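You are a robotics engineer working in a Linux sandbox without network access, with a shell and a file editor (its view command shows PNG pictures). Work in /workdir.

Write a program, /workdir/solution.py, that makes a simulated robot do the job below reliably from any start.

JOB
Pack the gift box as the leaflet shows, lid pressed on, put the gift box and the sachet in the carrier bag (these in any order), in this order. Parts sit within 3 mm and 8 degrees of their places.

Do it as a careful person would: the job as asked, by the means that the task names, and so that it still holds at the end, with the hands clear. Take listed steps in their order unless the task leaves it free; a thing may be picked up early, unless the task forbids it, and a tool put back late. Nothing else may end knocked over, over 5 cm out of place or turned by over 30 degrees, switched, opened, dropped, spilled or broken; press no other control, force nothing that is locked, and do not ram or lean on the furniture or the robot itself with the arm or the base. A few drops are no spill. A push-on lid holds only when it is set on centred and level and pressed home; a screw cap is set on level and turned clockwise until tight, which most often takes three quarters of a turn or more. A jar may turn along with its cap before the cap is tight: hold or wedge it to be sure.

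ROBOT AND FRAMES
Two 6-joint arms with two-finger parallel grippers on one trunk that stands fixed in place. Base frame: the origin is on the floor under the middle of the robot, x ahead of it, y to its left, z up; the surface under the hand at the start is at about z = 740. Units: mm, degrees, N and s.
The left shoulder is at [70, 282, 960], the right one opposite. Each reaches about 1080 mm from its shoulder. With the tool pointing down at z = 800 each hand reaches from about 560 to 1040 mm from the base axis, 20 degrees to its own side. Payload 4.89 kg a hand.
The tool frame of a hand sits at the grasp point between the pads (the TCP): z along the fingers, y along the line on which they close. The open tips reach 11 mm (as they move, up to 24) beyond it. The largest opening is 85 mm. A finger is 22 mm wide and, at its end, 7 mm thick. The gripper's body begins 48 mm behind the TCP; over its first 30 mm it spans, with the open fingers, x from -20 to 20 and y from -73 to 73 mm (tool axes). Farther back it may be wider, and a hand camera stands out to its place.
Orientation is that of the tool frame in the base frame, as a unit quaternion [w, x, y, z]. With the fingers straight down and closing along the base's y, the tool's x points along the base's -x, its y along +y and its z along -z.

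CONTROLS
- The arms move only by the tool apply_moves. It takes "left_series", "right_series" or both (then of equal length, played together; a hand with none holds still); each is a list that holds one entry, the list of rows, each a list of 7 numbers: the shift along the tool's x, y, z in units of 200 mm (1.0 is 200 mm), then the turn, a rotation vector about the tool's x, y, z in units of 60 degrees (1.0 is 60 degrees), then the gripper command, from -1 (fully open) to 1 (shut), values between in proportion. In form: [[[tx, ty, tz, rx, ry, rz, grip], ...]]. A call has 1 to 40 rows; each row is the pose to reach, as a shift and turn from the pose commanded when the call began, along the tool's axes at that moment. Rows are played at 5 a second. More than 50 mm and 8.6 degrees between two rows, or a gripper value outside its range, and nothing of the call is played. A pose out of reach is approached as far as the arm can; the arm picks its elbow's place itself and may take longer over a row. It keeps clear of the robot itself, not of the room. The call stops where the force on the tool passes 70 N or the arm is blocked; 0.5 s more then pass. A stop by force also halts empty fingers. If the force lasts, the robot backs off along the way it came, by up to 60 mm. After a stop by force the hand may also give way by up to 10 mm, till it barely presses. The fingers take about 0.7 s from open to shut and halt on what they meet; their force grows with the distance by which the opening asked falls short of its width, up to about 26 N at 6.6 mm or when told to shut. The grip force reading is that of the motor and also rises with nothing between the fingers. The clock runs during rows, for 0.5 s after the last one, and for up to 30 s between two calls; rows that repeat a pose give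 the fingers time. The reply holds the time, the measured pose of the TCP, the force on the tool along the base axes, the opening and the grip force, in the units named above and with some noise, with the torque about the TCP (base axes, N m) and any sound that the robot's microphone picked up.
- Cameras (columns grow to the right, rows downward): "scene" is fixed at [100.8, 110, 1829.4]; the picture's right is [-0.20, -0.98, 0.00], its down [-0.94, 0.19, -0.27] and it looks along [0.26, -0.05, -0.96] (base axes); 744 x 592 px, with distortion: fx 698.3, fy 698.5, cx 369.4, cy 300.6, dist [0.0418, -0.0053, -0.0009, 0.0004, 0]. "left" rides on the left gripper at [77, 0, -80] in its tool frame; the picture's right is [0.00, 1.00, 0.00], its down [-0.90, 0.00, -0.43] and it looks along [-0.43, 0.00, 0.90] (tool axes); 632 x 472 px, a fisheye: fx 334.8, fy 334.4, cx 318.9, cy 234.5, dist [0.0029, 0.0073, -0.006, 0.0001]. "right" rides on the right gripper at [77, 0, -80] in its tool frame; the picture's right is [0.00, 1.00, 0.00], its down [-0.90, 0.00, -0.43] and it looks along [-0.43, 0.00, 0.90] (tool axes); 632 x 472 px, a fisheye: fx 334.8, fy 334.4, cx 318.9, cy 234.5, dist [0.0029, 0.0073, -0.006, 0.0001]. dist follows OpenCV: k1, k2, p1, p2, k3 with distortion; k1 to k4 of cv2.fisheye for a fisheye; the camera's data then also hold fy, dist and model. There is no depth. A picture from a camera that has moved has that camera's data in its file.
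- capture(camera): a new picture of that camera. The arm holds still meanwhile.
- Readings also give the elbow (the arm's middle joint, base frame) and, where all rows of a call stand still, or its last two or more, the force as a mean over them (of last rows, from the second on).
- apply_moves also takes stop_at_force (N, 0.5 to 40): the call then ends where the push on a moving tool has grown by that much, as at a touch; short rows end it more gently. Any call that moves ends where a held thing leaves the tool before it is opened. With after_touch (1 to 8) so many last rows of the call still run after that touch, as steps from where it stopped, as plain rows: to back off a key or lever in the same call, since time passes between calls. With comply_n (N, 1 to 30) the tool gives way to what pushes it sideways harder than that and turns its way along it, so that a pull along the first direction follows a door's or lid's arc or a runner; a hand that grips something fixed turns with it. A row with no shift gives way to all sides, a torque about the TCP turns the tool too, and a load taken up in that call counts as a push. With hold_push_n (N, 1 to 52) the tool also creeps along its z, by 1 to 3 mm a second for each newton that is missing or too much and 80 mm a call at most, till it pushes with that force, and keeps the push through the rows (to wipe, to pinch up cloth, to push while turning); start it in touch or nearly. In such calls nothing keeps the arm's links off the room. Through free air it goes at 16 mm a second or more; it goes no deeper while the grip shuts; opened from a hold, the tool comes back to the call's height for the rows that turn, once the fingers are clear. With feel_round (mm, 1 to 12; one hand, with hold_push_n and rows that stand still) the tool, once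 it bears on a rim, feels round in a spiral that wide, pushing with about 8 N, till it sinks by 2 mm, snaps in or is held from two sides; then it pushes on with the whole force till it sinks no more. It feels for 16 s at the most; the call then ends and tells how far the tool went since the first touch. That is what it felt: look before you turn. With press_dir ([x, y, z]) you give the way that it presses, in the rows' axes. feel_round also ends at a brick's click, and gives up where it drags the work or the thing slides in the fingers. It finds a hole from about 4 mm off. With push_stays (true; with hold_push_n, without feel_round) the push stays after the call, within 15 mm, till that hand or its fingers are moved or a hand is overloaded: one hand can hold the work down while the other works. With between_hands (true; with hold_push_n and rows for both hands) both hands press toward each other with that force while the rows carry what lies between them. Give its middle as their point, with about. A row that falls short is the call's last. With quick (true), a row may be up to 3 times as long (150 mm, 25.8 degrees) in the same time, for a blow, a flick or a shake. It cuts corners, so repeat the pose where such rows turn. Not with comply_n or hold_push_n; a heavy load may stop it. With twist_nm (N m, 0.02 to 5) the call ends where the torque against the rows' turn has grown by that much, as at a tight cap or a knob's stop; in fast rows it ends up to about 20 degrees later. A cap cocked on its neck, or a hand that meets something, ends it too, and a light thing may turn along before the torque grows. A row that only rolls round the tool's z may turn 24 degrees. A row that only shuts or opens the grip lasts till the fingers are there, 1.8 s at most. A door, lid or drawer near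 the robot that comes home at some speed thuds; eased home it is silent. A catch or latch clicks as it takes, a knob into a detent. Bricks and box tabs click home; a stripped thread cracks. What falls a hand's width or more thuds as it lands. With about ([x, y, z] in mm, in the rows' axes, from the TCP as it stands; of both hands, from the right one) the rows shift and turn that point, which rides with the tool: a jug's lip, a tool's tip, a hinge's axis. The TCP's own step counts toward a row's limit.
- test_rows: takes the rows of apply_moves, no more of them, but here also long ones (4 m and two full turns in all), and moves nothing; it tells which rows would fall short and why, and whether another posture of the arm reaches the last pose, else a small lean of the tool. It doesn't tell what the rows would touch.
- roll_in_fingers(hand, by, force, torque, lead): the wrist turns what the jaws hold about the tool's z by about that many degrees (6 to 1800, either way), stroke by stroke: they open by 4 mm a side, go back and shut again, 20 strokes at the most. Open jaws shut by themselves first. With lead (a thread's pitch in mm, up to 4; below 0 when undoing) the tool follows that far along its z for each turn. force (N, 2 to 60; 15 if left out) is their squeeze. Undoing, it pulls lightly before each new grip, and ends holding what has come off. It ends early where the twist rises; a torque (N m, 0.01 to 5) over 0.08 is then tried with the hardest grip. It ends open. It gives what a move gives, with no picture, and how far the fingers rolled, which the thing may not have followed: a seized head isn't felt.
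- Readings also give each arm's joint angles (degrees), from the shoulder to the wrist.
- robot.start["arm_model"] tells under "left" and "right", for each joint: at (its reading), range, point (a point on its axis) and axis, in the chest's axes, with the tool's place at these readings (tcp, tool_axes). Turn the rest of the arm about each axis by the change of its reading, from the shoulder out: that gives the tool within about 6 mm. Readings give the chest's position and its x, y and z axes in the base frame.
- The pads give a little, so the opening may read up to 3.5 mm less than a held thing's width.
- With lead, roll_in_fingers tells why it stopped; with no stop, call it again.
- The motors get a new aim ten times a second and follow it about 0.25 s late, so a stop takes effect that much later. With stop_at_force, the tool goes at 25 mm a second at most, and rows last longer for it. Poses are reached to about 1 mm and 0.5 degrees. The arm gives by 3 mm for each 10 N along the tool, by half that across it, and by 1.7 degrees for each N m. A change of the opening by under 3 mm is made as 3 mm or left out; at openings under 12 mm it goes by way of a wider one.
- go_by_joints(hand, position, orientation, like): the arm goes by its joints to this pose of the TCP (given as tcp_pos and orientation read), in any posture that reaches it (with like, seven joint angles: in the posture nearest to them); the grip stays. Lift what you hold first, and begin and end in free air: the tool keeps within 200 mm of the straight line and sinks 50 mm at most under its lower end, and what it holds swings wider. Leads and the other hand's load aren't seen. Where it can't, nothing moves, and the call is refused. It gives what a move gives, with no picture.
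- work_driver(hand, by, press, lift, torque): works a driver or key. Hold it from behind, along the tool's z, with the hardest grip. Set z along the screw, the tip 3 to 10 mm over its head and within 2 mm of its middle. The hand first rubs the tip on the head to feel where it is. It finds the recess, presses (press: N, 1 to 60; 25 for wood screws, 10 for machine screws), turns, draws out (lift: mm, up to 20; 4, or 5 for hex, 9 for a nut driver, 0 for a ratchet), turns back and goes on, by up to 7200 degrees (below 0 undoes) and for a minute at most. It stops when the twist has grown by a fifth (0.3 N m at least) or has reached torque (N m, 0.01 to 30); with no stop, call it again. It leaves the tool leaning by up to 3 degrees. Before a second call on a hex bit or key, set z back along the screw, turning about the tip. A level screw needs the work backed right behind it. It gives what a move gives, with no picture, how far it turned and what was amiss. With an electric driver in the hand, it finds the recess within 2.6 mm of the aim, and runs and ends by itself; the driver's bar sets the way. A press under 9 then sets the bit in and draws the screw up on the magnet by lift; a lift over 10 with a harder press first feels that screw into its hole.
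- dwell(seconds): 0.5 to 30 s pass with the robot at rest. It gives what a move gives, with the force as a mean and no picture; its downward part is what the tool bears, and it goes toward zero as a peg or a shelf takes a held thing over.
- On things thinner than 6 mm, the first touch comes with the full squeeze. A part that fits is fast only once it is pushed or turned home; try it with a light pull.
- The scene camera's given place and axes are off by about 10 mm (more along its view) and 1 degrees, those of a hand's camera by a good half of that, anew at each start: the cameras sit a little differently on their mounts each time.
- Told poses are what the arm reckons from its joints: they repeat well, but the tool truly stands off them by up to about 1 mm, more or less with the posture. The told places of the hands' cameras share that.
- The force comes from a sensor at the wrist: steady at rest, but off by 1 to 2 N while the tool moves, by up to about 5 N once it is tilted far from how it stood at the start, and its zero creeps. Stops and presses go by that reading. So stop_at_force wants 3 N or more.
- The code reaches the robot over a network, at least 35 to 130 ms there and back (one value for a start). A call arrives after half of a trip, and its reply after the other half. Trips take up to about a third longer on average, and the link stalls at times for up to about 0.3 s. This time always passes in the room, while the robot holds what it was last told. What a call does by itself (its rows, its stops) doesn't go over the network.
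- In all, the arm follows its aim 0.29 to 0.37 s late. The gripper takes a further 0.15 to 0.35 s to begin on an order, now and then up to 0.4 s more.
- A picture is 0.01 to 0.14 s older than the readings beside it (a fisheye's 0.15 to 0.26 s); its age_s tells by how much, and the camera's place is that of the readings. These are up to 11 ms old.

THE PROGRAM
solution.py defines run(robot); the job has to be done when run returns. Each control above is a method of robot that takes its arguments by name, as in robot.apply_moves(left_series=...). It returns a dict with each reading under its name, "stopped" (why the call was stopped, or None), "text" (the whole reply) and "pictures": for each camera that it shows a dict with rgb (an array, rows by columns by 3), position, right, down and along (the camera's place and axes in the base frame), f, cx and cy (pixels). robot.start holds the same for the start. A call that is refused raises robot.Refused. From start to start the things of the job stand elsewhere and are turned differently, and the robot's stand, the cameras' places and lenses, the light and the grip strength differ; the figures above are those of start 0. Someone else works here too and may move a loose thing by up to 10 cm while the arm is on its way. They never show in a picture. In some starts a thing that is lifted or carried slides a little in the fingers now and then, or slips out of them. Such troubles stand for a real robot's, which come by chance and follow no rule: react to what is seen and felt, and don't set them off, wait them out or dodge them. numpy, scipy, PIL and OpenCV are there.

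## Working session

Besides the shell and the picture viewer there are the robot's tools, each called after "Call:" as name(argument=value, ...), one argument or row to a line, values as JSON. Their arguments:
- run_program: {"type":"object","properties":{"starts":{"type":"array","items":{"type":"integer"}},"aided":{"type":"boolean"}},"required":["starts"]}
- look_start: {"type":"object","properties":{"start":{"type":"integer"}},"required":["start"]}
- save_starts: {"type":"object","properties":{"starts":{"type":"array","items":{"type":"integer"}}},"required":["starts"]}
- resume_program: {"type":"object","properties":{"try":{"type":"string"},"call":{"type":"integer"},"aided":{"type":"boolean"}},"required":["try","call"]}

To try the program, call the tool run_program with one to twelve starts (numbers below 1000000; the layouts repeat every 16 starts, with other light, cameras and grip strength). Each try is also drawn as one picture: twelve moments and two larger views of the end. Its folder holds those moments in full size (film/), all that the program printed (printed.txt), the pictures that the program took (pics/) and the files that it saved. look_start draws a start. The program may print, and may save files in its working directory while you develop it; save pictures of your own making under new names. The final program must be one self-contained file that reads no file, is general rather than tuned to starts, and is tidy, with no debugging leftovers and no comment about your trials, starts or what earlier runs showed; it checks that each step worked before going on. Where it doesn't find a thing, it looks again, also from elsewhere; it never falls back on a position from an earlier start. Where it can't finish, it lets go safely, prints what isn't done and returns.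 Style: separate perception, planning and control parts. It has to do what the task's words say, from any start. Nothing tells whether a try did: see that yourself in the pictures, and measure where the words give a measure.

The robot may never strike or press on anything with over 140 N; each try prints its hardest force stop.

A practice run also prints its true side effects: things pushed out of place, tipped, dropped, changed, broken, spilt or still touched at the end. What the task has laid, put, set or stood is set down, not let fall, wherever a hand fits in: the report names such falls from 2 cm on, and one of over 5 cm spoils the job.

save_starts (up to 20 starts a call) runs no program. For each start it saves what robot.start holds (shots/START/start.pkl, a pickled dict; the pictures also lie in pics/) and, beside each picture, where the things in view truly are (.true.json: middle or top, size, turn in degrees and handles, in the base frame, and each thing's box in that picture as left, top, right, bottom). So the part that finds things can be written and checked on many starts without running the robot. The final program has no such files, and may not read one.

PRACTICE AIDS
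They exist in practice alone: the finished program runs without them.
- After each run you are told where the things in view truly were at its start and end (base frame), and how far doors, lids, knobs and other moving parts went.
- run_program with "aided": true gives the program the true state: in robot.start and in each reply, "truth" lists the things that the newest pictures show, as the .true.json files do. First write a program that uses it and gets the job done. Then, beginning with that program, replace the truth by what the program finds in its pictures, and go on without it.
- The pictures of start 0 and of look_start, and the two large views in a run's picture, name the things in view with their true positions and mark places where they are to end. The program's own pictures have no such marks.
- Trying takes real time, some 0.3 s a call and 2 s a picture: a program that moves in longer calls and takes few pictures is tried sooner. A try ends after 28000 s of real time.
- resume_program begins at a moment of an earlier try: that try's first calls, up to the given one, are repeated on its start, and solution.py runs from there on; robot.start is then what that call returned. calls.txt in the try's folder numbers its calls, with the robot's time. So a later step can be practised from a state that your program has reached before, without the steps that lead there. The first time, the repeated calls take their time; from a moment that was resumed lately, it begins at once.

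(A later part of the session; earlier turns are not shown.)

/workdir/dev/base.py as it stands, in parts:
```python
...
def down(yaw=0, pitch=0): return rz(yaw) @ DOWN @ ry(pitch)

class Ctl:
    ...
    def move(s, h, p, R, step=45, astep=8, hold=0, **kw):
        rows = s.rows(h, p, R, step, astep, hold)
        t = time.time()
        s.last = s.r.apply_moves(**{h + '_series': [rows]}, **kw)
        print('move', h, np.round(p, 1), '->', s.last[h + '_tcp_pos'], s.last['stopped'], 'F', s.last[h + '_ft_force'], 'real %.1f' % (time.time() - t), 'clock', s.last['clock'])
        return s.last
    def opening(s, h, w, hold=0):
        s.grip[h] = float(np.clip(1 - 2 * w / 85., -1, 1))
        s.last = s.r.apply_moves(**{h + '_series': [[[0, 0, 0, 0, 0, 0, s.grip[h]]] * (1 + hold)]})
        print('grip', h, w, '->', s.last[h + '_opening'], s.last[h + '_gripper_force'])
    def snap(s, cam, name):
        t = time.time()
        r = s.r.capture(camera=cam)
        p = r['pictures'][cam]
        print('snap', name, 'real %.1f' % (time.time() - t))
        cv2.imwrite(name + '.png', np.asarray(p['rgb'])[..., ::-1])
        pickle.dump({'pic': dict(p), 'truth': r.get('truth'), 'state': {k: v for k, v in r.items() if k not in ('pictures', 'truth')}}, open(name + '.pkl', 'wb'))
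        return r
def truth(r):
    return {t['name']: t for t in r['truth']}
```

View /tmp/a.png

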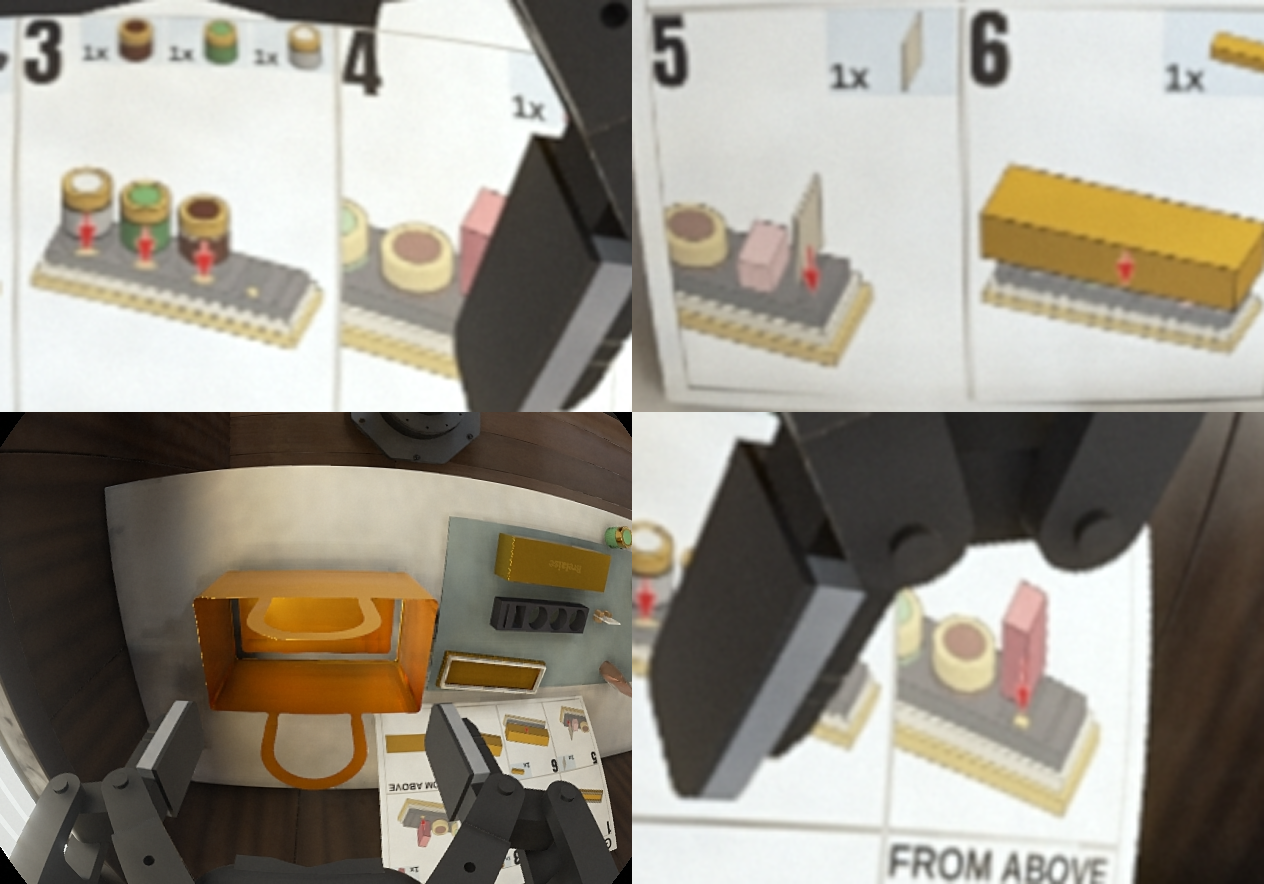

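View /tmp/b.png

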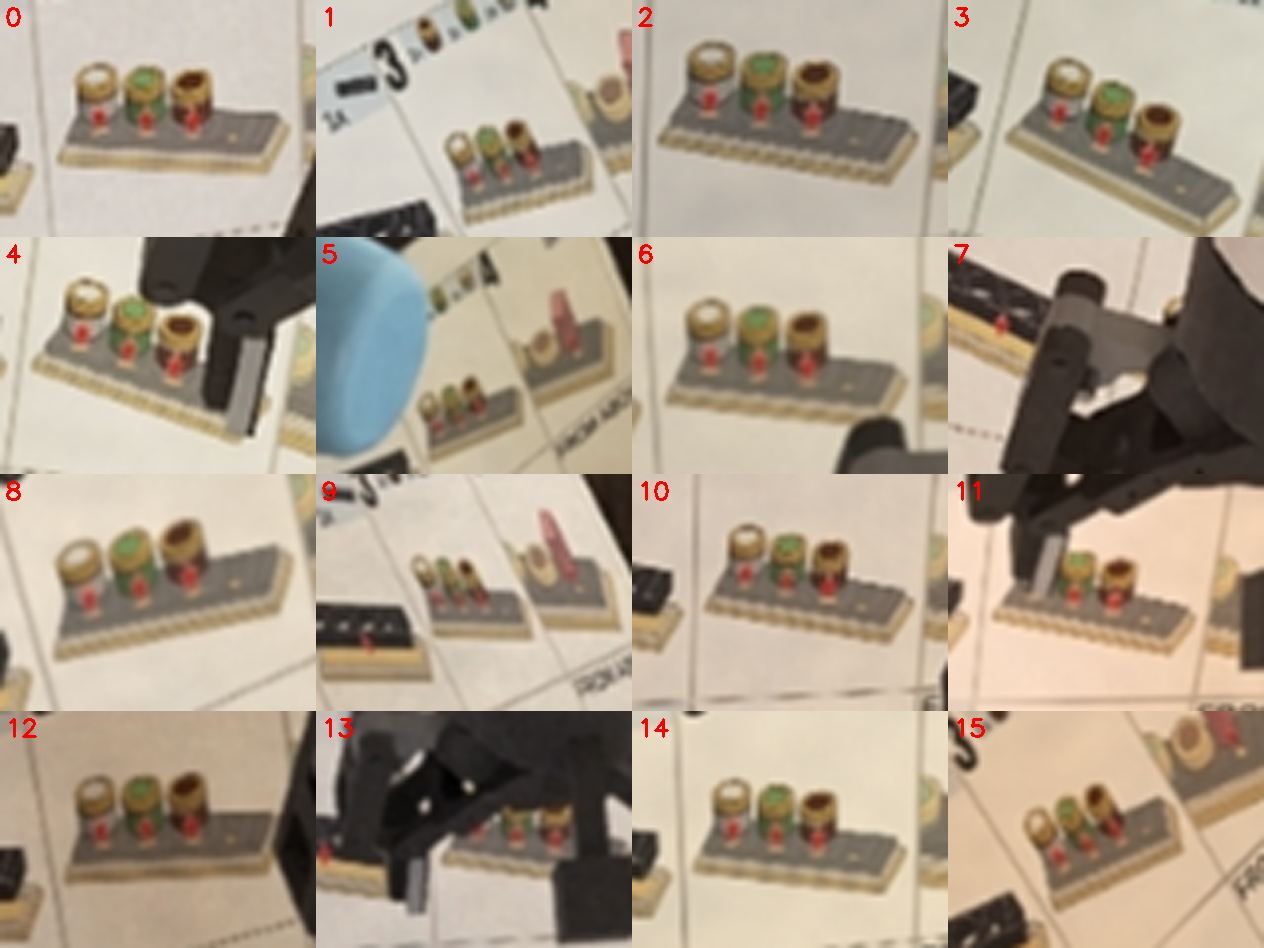

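```bash
cd /workdir
cat dev/base.py > solution.py; cat >> solution.py <<'EOF'

def run(robot):
    c = Ctl(robot)
    T = truth(robot.start)
    ins = np.array(T['black box insert']['centre']); box = np.array(T['gift box']['centre']); bag = np.array(T['carrier bag']['centre'])
    k = [0]
    def view(h, tgt, yaw, pitch, dist, name):
        R = down(yaw, pitch)
        ax = R @ np.array([-0.33, 0, 0.944])
        p = np.array(tgt) - ax * dist - R @ np.array([77, 0, -80.])
        c.move(h, p, R, hold=3); c.snap(h, '%s_%02d_%s' % (h, k[0], name)); k[0] += 1
    c.move('right', [350, -400, 1150], down(0))
    mid = (ins + box) / 2
    for yaw, pitch, d in [(0, 0, 340), (-50, 0, 300), (-90, 20, 260), (-90, 0, 190), (-130, 0, 300), (0, -20, 260), (0, 20, 220), (50, 0, 300), (90, 20, 260), (90, 0, 190), (0, -30, 170)]:
        view('left', mid, yaw, pitch, d, 'mid')
    view('left', ins, 0, 20, 150, 'ins')
    view('left', box, 0, 0, 170, 'box')
    view('left', box, 0, -30, 160, 'box')
    c.move('left', [450, 200, 980], down(0))
    tag = np.array(T['small thank-you tag']['centre']); sa = np.array(T['sachet']['centre'])
    for yaw, pitch, d in [(0, 0, 200), (-45, 0, 200), (-90, 10, 200), (60, 10, 200)]:
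        view('left', tag, yaw, pitch, d, 'tag')
    for yaw, pitch, d in [(60, 0, 220), (0, -20, 220), (-30, 0, 220), (-70, 0, 220)]:
        view('left', sa, yaw, pitch, d, 'sachet')
    c.move('left', [500, 480, 900], down(0), hold=2)
    for w in [85, 70, 58, 44, 34, 16, 0]:
        c.opening('left', w, 3); c.snap('left', 'fing_%d' % w)
    c.snap('scene', 'scene_closed')
    c.opening('left', 85)
    for yaw, pitch, d in [(0, 0, 380), (-60, 0, 360), (-90, 10, 340), (60, 0, 360), (90, 10, 340), (0, -25, 380)]:
        view('right', bag + [0, 0, 20], yaw, pitch, d, 'bag')
    c.move('right', [350, -200, 1100], down(0, -60), hold=2); c.snap('right', 'shelf1')
    c.move('right', [350, -200, 1000], down(0, -60), hold=2); c.snap('right', 'shelf2')
EOF
```

```text
(no output)
```

Call:
run_program(
  starts=[6],
  aided=true,
)

```text
start 6: the program ran to its end; ended at 106 s after 79 calls; force stops 0; side effects: none; picture: runs/003_start6/film.png
truly, at the start (base frame, mm): gift box middle [535.0, 2.0, 755.0], turned -92.0 degrees; black box insert middle [455.0, 5.0, 758.0], turned -92.0 degrees; mini face cream pot middle [325.0, 274.0, 763.0], turned 98.0 degrees; mini clay mask pot middle [340.0, 153.0, 766.0], turned -61.0 degrees; mini night cream pot middle [520.0, 154.0, 766.0], turned -68.0 degrees; pink guest soap middle [397.0, 135.0, 766.0], turned 41.0 degrees; small thank-you tag middle [455.0, 150.0, 766.0], turned -92.0 degrees; gold box lid middle [372.0, 8.0, 767.0], turned -92.0 degrees; carrier bag middle [481.0, -322.0, 802.0]; sachet middle [518.0, 340.0, 794.0], turned -119.0 degrees
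truly, at the end (base frame, mm): gift box middle [535.0, 2.0, 755.0], turned -92.0 degrees; black box insert middle [455.0, 5.0, 758.0], turned -92.0 degrees; mini face cream pot middle [325.0, 274.0, 763.0], turned 98.0 degrees; mini clay mask pot middle [340.0, 153.0, 766.0], turned -61.0 degrees; mini night cream pot middle [520.0, 154.0, 766.0], turned -68.0 degrees; pink guest soap middle [397.0, 135.0, 766.0], turned 41.0 degrees; small thank-you tag middle [455.0, 150.0, 766.0], turned -92.0 degrees; gold box lid middle [372.0, 8.0, 767.0], turned -92.0 degrees; carrier bag middle [481.0, -322.0, 802.0]; sachet middle [518.0, 340.0, 794.0], turned -119.0 degrees; red tape gun middle [490.0, 727.0, 769.0], turned 10.0 degrees; gift kit board middle [463.0, 95.0, 751.0], turned -92.0 degrees; gift box leaflet middle [724.0, -36.0, 873.0], turned -90.0 degrees
4.8] -> [465.4, 150.5, 874.5] None F [0.6, 0.2, 0.0] real 0.9 clock 44.6
snap left_14_tag real 1.0
move left [462.8 142.2 874.8] -> [463.0, 142.2, 874.6] None F [0.5, 0.5, -0.4] real 1.1 clock 47.2
snap left_15_tag real 1.4
move left [455.  120.3 871.2] -> [454.9, 120.5, 871.2] None F [0.4, 0.7, -0.3] real 1.1 clock 49.9
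snap left_16_tag real 0.9
move left [469.9 175.7 871.2] -> [469.3, 175.7, 871.4] None F [0.0, -0.8, 0.0] real 2.3 clock 55.1
snap left_17_tag real 1.3
move left [520.2 343.8 921.7] -> [520.7, 343.7, 922.0] None F [0.0, -0.4, -0.5] real 1.0 clock 57.5
snap left_18_sachet real 0.9
move left [478.5 340.  915.5] -> [478.1, 340.0, 915.8] None F [-0.8, -0.9, -0.1] real 1.2 clock 60.5
snap left_19_sachet real 1.2
move left [521.8 337.8 921.7] -> [522.4, 337.3, 921.6] None F [-0.2, 0.0, -0.3] real 0.9 clock 62.9
snap left_20_sachet real 0.9
move left [519.5 335.9 921.7] -> [519.7, 335.6, 921.5] None F [0.1, -0.3, -0.4] real 1.0 clock 65.3
snap left_21_sachet real 0.9
move left [500 480 900] -> [499.7, 481.0, 901.0] None F [0.1, -0.5, -0.7] real 1.3 clock 68.3
grip left 85 -> 85.2 0.2
snap fing_85 real 0.9
grip left 70 -> 70.3 0.1
snap fing_70 real 0.9
grip left 58 -> 58.3 0.1
snap fing_58 real 1.3
grip left 44 -> 44.4 0.1
snap fing_44 real 0.9
grip left 34 -> 34.3 0.0
snap fing_34 real 1.0
grip left 16 -> 16.1 0.1
snap fing_16 real 1.2
grip left 0 -> 0.0 16.0
snap fing_0 real 0.9
snap scene_closed real 0.8
grip left 85 -> 85.2 0.1
move right [ 432.6 -322.  1100.7] -> [432.6, -321.7, 1100.4] None F [-0.2, -0.7, 0.0] real 0.8 clock 85.9
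snap right_22_bag real 1.0
move right [ 460.1 -285.8 1081.8] -> [460.8, -286.6, 1082.3] None F [-0.4, -0.3, 0.2] real 1.1 clock 88.9
snap right_23_bag real 1.3
move right [ 481.  -329.2 1065.4] -> [480.7, -328.7, 1065.4] None F [-0.9, 0.7, 0.6] real 0.8 clock 91.1
snap right_24_bag real 0.9
move right [ 460.1 -358.2 1081.8] -> [459.7, -358.3, 1081.9] None F [-0.2, 0.2, 0.0] real 2.0 clock 96.3
snap right_25_bag real 1.3
move right [ 481.  -314.8 1065.4] -> [481.2, -314.9, 1065.5] None F [0.1, 0.1, 0.7] real 0.9 clock 98.5
snap right_26_bag real 0.9
move right [ 319.3 -322.  1054.2] -> [319.1, -321.8, 1054.7] None F [0.3, 0.5, 0.2] real 1.6 clock 102.3
snap right_27_bag real 1.3
move right [ 350 -200 1100] -> [350.1, -200.5, 1099.6] None F [-2.2, -0.1, 1.1] real 0.9 clock 104.5
snap shelf1 real 1.2
move right [ 350 -200 1000] -> [349.6, -199.1, 999.5] None F [-1.7, -0.6, 1.8] real 0.7 clock 106.3
snap shelf2 real 1.0
```

```bash
cd /workdir; cat > dev/cam.py <<'EOF'
import numpy as np, cv2, pickle, glob, json
from scipy.spatial.transform import Rotation as Rot
from scipy.optimize import least_squares
class View:
    def __init__(s, pic, fix=np.zeros(6)):
        s.rgb = np.asarray(pic['rgb']); s.f = np.array([pic['f'], pic['fy']]); s.c = np.array([pic['cx'], pic['cy']]); s.k = np.array(pic['dist'])
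        R = np.array([pic['right'], pic['down'], pic['along']]).T
        s.R0 = Rot.from_matrix(R).as_matrix(); s.p0 = np.array(pic['position'], float); s.set(fix)
    def set(s, fix):
        s.R = s.R0 @ Rot.from_rotvec(fix[3:], degrees=True).as_matrix(); s.p = s.p0 + s.R0 @ fix[:3]
    def pix(s, P):
        Q = (np.asarray(P, float) - s.p) @ s.R
        r = np.hypot(Q[..., 0], Q[..., 1]) + 1e-9; t = np.arctan2(r, Q[..., 2]); t2 = np.minimum(t, 1.4) ** 2
        d = t * (1 + t2 * (s.k[0] + t2 * (s.k[1] + t2 * (s.k[2] + t2 * s.k[3]))))
        return Q[..., :2] * (d / r)[..., None] * s.f + s.c
    def local(s, uv):
        m = (np.asarray(uv, float) - s.c) / s.f; d = np.hypot(m[..., 0], m[..., 1]) + 1e-9; t = d.copy()
        for _ in range(6):
            t2 = t * t; t = d / (1 + t2 * (s.k[0] + t2 * (s.k[1] + t2 * (s.k[2] + t2 * s.k[3]))))
        return np.concatenate([m * (np.sin(t) / d)[..., None], np.cos(t)[..., None]], -1)
    def ray(s, uv): return s.local(uv) @ s.R.T
    def on(s, uv, z):
        r = s.ray(uv); return s.p + r * ((z - s.p[2]) / r[..., 2])[..., None]
    def ortho(s, o, ex, ey, w, h, res):
        a, b = np.meshgrid((np.arange(int(w / res)) + .5) * res - w / 2, (np.arange(int(h / res)) + .5) * res - h / 2)
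        uv = s.pix(np.array(o) + a[..., None] * np.array(ex) + b[..., None] * np.array(ey)).astype(np.float32)
        return cv2.remap(s.rgb, uv[..., 0], uv[..., 1], cv2.INTER_CUBIC)
def load(f):
    d = pickle.load(open(f, 'rb')); v = View(d['pic']); v.state = d['state']; v.name = f; return v
def calibrate(views, verbose=True):
    sift = cv2.SIFT_create(1500, contrastThreshold=0.02, enable_precise_upscale=True)
    F = []
    for v in views:
        m = np.full(v.rgb.shape[:2], 255, np.uint8); m[275:, :215] = 0; m[275:, 405:] = 0; m[425:] = 0
        kp, de = sift.detectAndCompute(cv2.cvtColor(v.rgb, cv2.COLOR_RGB2GRAY), m)
        F.append((v.local(np.array([k.pt for k in kp])), de, np.array([k.size for k in kp])))
    I, J, A, B, S = [], [], [], [], []
    bf = cv2.BFMatcher()
    for i in range(len(views)):
        for j in range(i):
            ms = [m for m, n in bf.knnMatch(F[i][1], F[j][1], k=2) if m.distance < 0.75 * n.distance]
            for m in ms:
                I.append(i); J.append(j); A.append(F[i][0][m.queryIdx]); B.append(F[j][0][m.trainIdx]); S.append(max(F[i][2][m.queryIdx], F[j][2][m.trainIdx]))
    I, J, A, B, S = map(np.array, (I, J, A, B, S))
    R0 = np.array([v.R0 for v in views]); P0 = np.array([v.p0 for v in views])
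    def res(x, full=False):
        R = R0 @ Rot.from_rotvec(x[3:6], degrees=True).as_matrix(); P = P0 + R0 @ x[:3]
        a = np.einsum('nij,nj->ni', R[I], A); b = np.einsum('nij,nj->ni', R[J], B); t = P[J] - P[I]
        e = np.einsum('ni,ni->n', np.cross(a, b), t) / np.sqrt((np.cross(t, a) ** 2).sum(1) + (np.cross(t, b) ** 2).sum(1)) * 335
        return e / np.maximum(1, S / 4)
    x = np.zeros(6)
    for sc in (4, 1.5, .6, .4):
        r = least_squares(res, x, loss='cauchy', f_scale=sc); x = r.x
    e = res(x)
    if verbose: print('n', len(e), 'inl', (abs(e) < 1).sum(), 'med', np.median(abs(e)).round(3), 'fix', x.round(2))
    return x
EOF
python3 -c "
import sys; sys.path.insert(0,'dev')
from cam import *
V=[load(f) for f in sorted(glob.glob('runs/003_start6/left_*.pkl'))]
x=calibrate(V); np.save('dev/fix6L.npy',x)
for idx in ([0,1,2,5,7],[0,4,6,8,10],[1,3,5,7,9],[0,1,7,5],[11,12,13,14,15,16,17],[14,15,16,17,18,19,20,21]): calibrate([V[i] for i in idx])
V=[load(f) for f in sorted(glob.glob('runs/003_start6/right_*.pkl'))]
x=calibrate(V); np.save('dev/fix6R.npy',x)
"
```

```text
n 7796 inl 3123 med 6.967 fix [-2.19 -0.1  -3.14 -0.67 -0.    0.01]
n 798 inl 243 med 3.004 fix [-20.39   6.33   9.97  -0.04   4.39  -7.87]
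n 600 inl 292 med 1.352 fix [-2.18 -0.33 -4.8  -0.75  0.04 -0.37]
n 482 inl 181 med 8.9 fix [-2.07 -0.33 -3.56 -0.74  0.1  -0.66]
n 391 inl 181 med 1.793 fix [-1.94  1.16 -5.67 -0.63  0.06 -0.25]
n 695 inl 243 med 8.469 fix [-2.53 -0.29 -2.88 -0.61  0.08  0.04]
n 732 inl 320 med 2.695 fix [-2.37 -0.48 -2.3  -0.62  0.05  0.01]
n 741 inl 310 med 6.046 fix [ 0.75  0.22 18.62 -0.06 -0.06  0.22]
```

```bash
cd /workdir; python3 -c "
import cv2,numpy as np
d='runs/003_start6/'
g=lambda im:(255*(im/255.)**0.6).astype(np.uint8)
a=cv2.resize(g(cv2.imread(d+'fing_85.png'))[250:],None,fx=2,fy=2,interpolation=cv2.INTER_CUBIC)
ims=[g(cv2.imread(d+'fing_%d.png'%w))[230:] for w in (58,34,16,0)]
cv2.imwrite('/tmp/a.png',np.vstack([a,np.hstack(ims[:2]),np.hstack(ims[2:])]))
ims=[cv2.imread(d+n+'.png') for n in ['left_11_ins','left_12_box','left_13_box','left_09_mid']]
cv2.imwrite('/tmp/b.png',np.vstack([np.hstack(ims[:2]),np.hstack(ims[2:])]))
"
```

```text
(no output)
```

View /tmp/a.png

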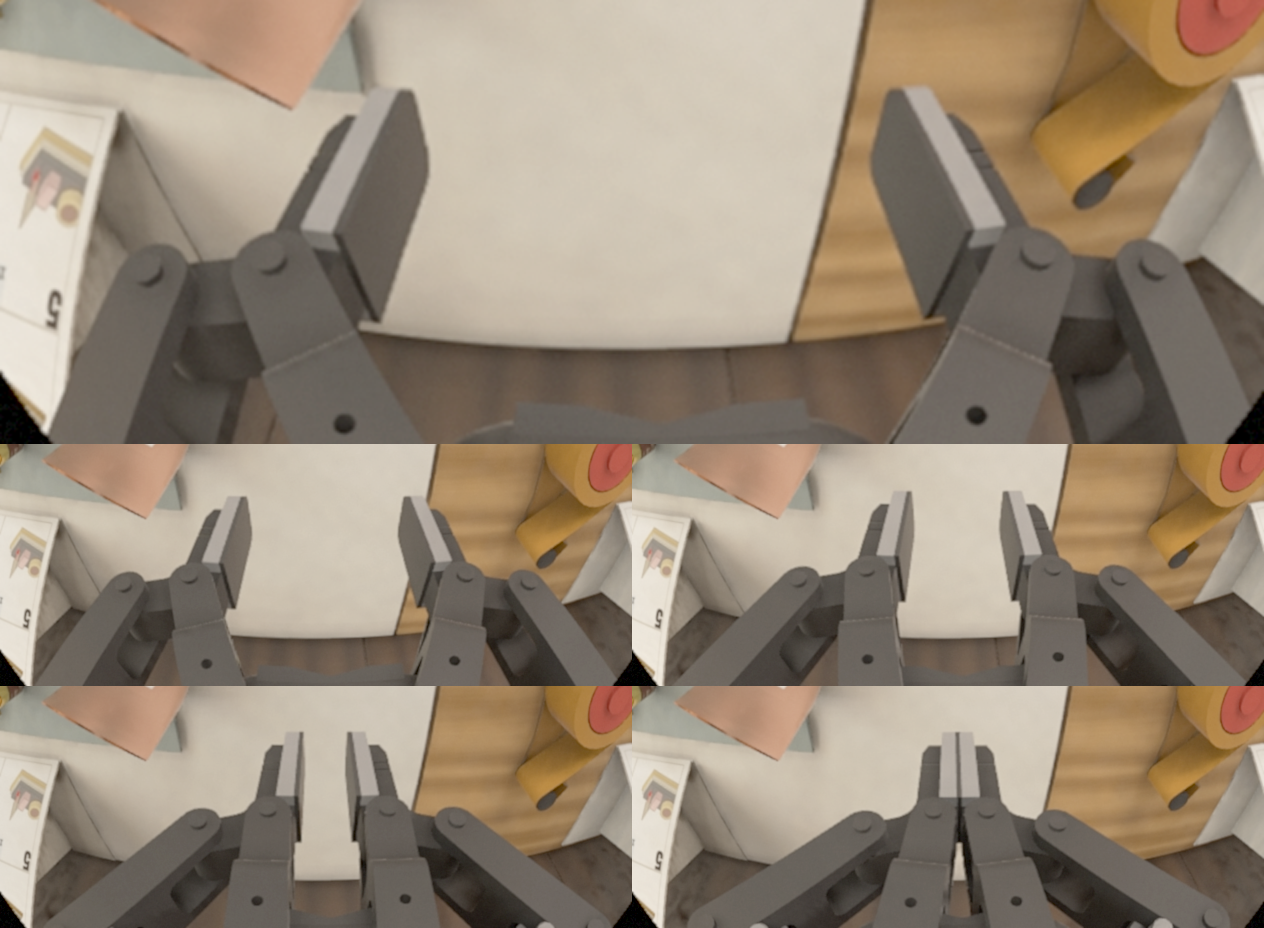

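View /tmp/b.png

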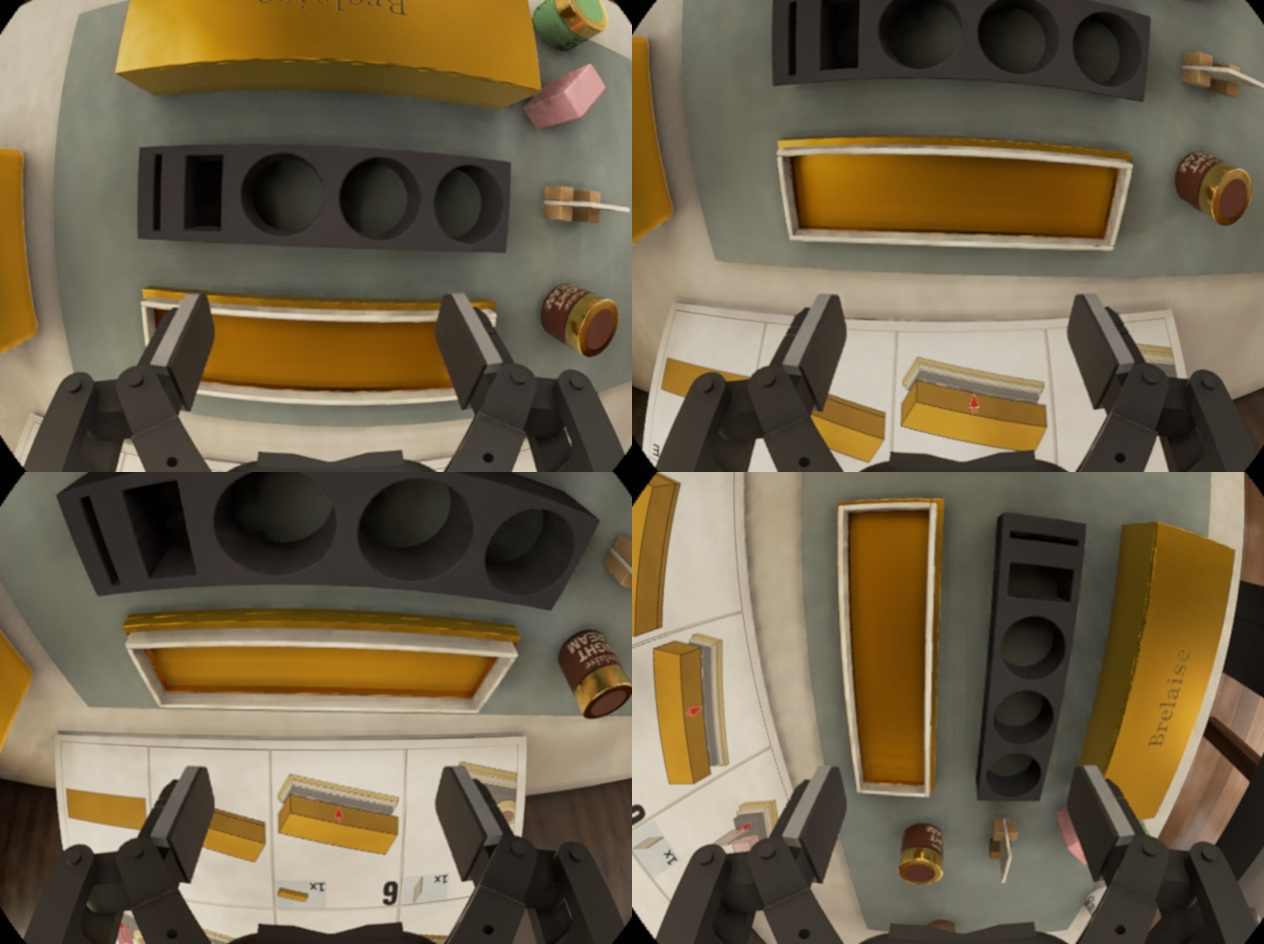

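```bash
cd /workdir; cat > /tmp/o.py <<'EOF'
import sys; sys.path.insert(0,'dev')
from cam import *
fix=np.load('dev/fix6L.npy')
def L(n):
    v=load(glob.glob('runs/003_start6/left_%02d*.pkl'%n)[0]); v.set(fix); return v
a=np.radians(-92); ex=np.array([np.cos(a),np.sin(a),0]); ey=np.array([np.sin(a),-np.cos(a),0])
def O(n,o,g=0.5):
    im=L(n).ortho(o,ex,ey,210,66,1/6.); im=(255*(im/255.)**g).astype(np.uint8)[...,::-1].copy()
    for k in range(-100,101,10):
        x=int((k+105)*6); cv2.line(im,(x,0),(x,8),(0,0,255),1); cv2.putText(im,str(k),(x-12,20),0,0.35,(0,0,255),1)
    for k in range(-30,31,10):
        y=int((k+33)*6); cv2.line(im,(0,y),(8,y),(0,0,255),1); cv2.putText(im,str(k),(10,y+4),0,0.35,(0,0,255),1)
    return im
cv2.imwrite('/tmp/a.png',np.vstack([O(11,[455,5,770]),O(12,[535,2,764],0.9),O(3,[535,2,764],0.9)]))
EOF
python3 /tmp/o.py
```

```text
(no output)
```

View /tmp/a.png

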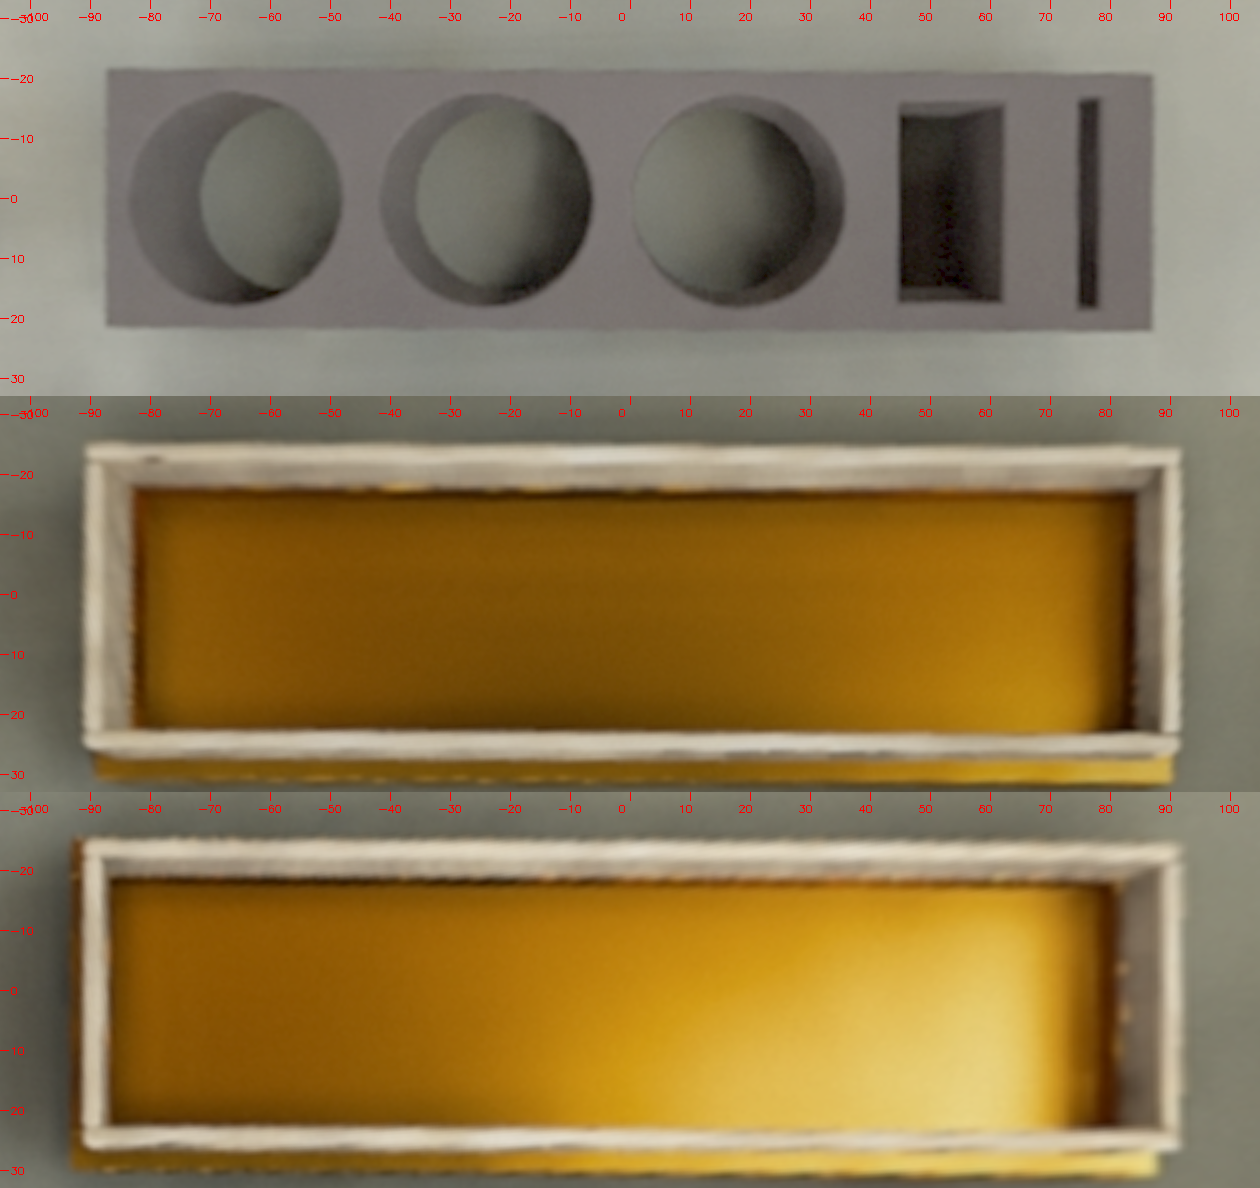

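```bash
cd /workdir; python3 -c "
import cv2,numpy as np,glob
d='runs/003_start6/'
L=lambda p:cv2.imread(glob.glob(d+p+'*.png')[0])
ims=[L(p) for p in ['right_22','right_24','right_27','shelf2']]
cv2.imwrite('/tmp/a.png',np.vstack([np.hstack(ims[:2]),np.hstack(ims[2:])]))
ims=[cv2.resize(L('left_%d'%n)[90:300,210:420],(316,316),interpolation=cv2.INTER_CUBIC) for n in range(18,22)]
t=[cv2.resize(L('left_%d'%n)[140:245,265:370],(316,316),interpolation=cv2.INTER_CUBIC) for n in range(14,18)]
u=[cv2.resize(cv2.getRectSubPix(cv2.imread('shots/%d/pics/000_%s.png'%(s,c)),(100,100),p),(316,316),interpolation=cv2.INTER_CUBIC) for s,c,p in [(0,'scene',(182,205)),(1,'scene',(188,455)),(9,'scene',(335,470)),(15,'scene',(260,430))]]
cv2.imwrite('/tmp/b.png',np.vstack([np.hstack(ims),np.hstack(t),np.hstack(u)]))
"
```

```text
(no output)
```

View /tmp/a.png

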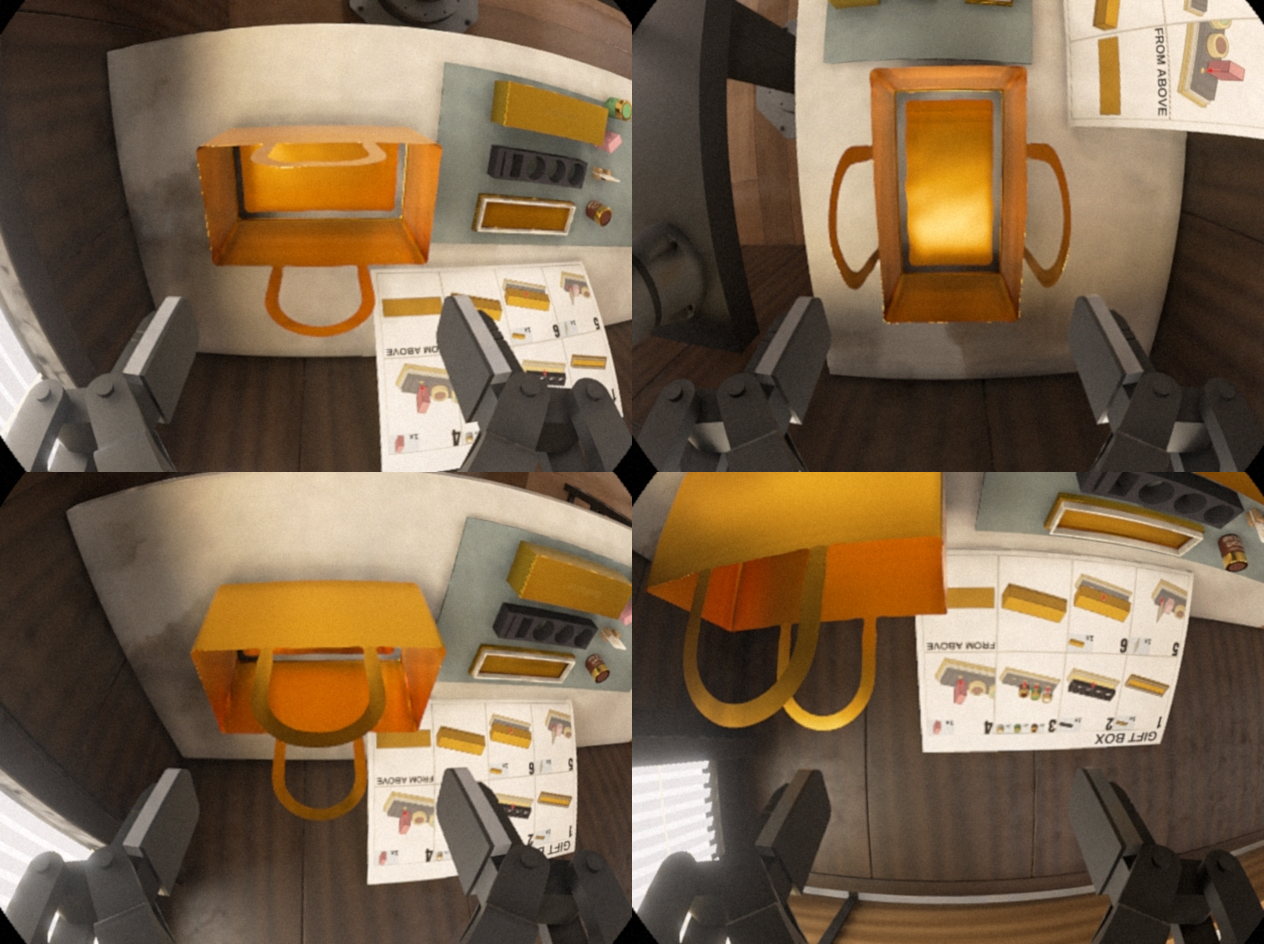

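View /tmp/b.png

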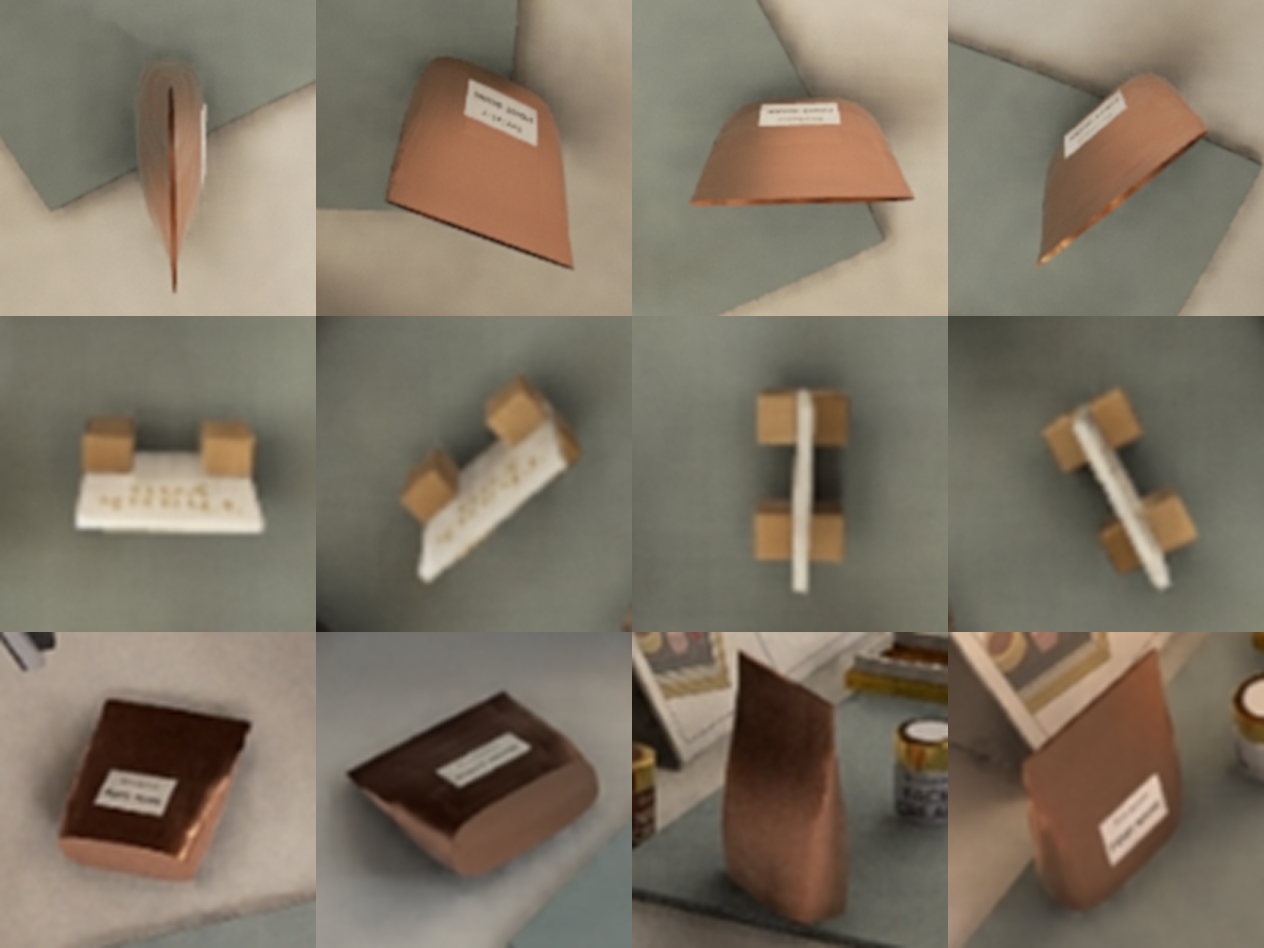

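```bash
cd /workdir; python3 -c "
import cv2,numpy as np,glob
def C(f,p,n=110): return cv2.resize(cv2.getRectSubPix(cv2.imread(glob.glob('runs/'+f+'*.png')[0]),(n,n),p),(316,316),interpolation=cv2.INTER_CUBIC)
r1=[C('003_start6/left_13',(585,200)),C('003_start6/left_11',(580,320)),C('002_start2/box2',(538,175)),C('002_start2/tag1',(256,187))]
r2=[C('002_start2/pots',(243,308)),C('002_start2/sachet',(417,238)),C('002_start2/tag1',(508,230)),C('002_start2/tag1',(195,255))]
cv2.imwrite('/tmp/a.png',np.vstack([np.hstack(r1),np.hstack(r2)]))
"
python3 -c "
import pickle,numpy as np
from scipy.spatial.transform import Rotation as Rot
for s in range(5):
    d=pickle.load(open(f'/workdir/shots/{s}/start.pkl','rb'))
    for h in ('left','right'):
        q=d[h+'_orientation'];R=Rot.from_quat(q[1:]+q[:1]).as_matrix();p=d['pictures'][h]
        print(s,h,(R.T@(p['position']-d[h+'_tcp_pos'])).round(1),(R.T@p['along']).round(4),(R.T@p['right']).round(4),p['f'],p['cx'],p['cy'],p['dist'])
"
```

```text
0 left [ 77.2  -0.3 -79.7] [-4.306e-01  7.000e-04  9.026e-01] [2.1e-03 1.0e+00 3.0e-04] 334.8 318.9 234.5 [ 0.0029  0.0073 -0.006   0.0001]
0 right [ 78.2  -0.3 -80. ] [-0.4305  0.0017  0.9026] [ 2.1e-03  1.0e+00 -9.0e-04] 334.8 318.9 234.5 [ 0.0029  0.0073 -0.006   0.0001]
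1 left [ 77.    0.  -79.7] [-4.296e-01 -6.000e-04  9.030e-01] [-4.e-04  1.e+00  5.e-04] 334.8 318.9 234.5 [ 0.0029  0.0073 -0.006   0.0001]
1 right [ 77.    0.8 -80.3] [-0.4289 -0.0011  0.9033] [-1.e-03  1.e+00  7.e-04] 334.8 318.9 234.5 [ 0.0029  0.0073 -0.006   0.0001]
2 left [ 76.8  -0.2 -79.7] [-4.300e-01  1.000e-04  9.028e-01] [ 2.e-04  1.e+00 -1.e-04] 334.8 318.9 234.5 [ 0.0029  0.0073 -0.006   0.0001]
2 right [ 77.3  -0.9 -80. ] [-4.308e-01  2.000e-04  9.025e-01] [-7.e-04  1.e+00 -6.e-04] 334.8 318.9 234.5 [ 0.0029  0.0073 -0.006   0.0001]
3 left [ 77.1   0.3 -80. ] [-4.306e-01  3.000e-04  9.025e-01] [-2.e-04  1.e+00 -5.e-04] 334.8 318.9 234.5 [ 0.0029  0.0073 -0.006   0.0001]
3 right [ 75.7   0.1 -80. ] [-4.296e-01  2.000e-04  9.030e-01] [-8.e-04  1.e+00 -6.e-04] 334.8 318.9 234.5 [ 0.0029  0.0073 -0.006   0.0001]
4 left [ 76.7   0.3 -79.7] [-4.289e-01 -1.000e-04  9.034e-01] [2.e-04 1.e+00 1.e-04] 334.8 318.9 234.5 [ 0.0029  0.0073 -0.006   0.0001]
4 right [ 76.1  -0.4 -79.6] [-4.298e-01 -8.000e-04  9.029e-01] [-4.e-04  1.e+00  8.e-04] 334.8 318.9 234.5 [ 0.0029  0.0073 -0.006   0.0001]
```

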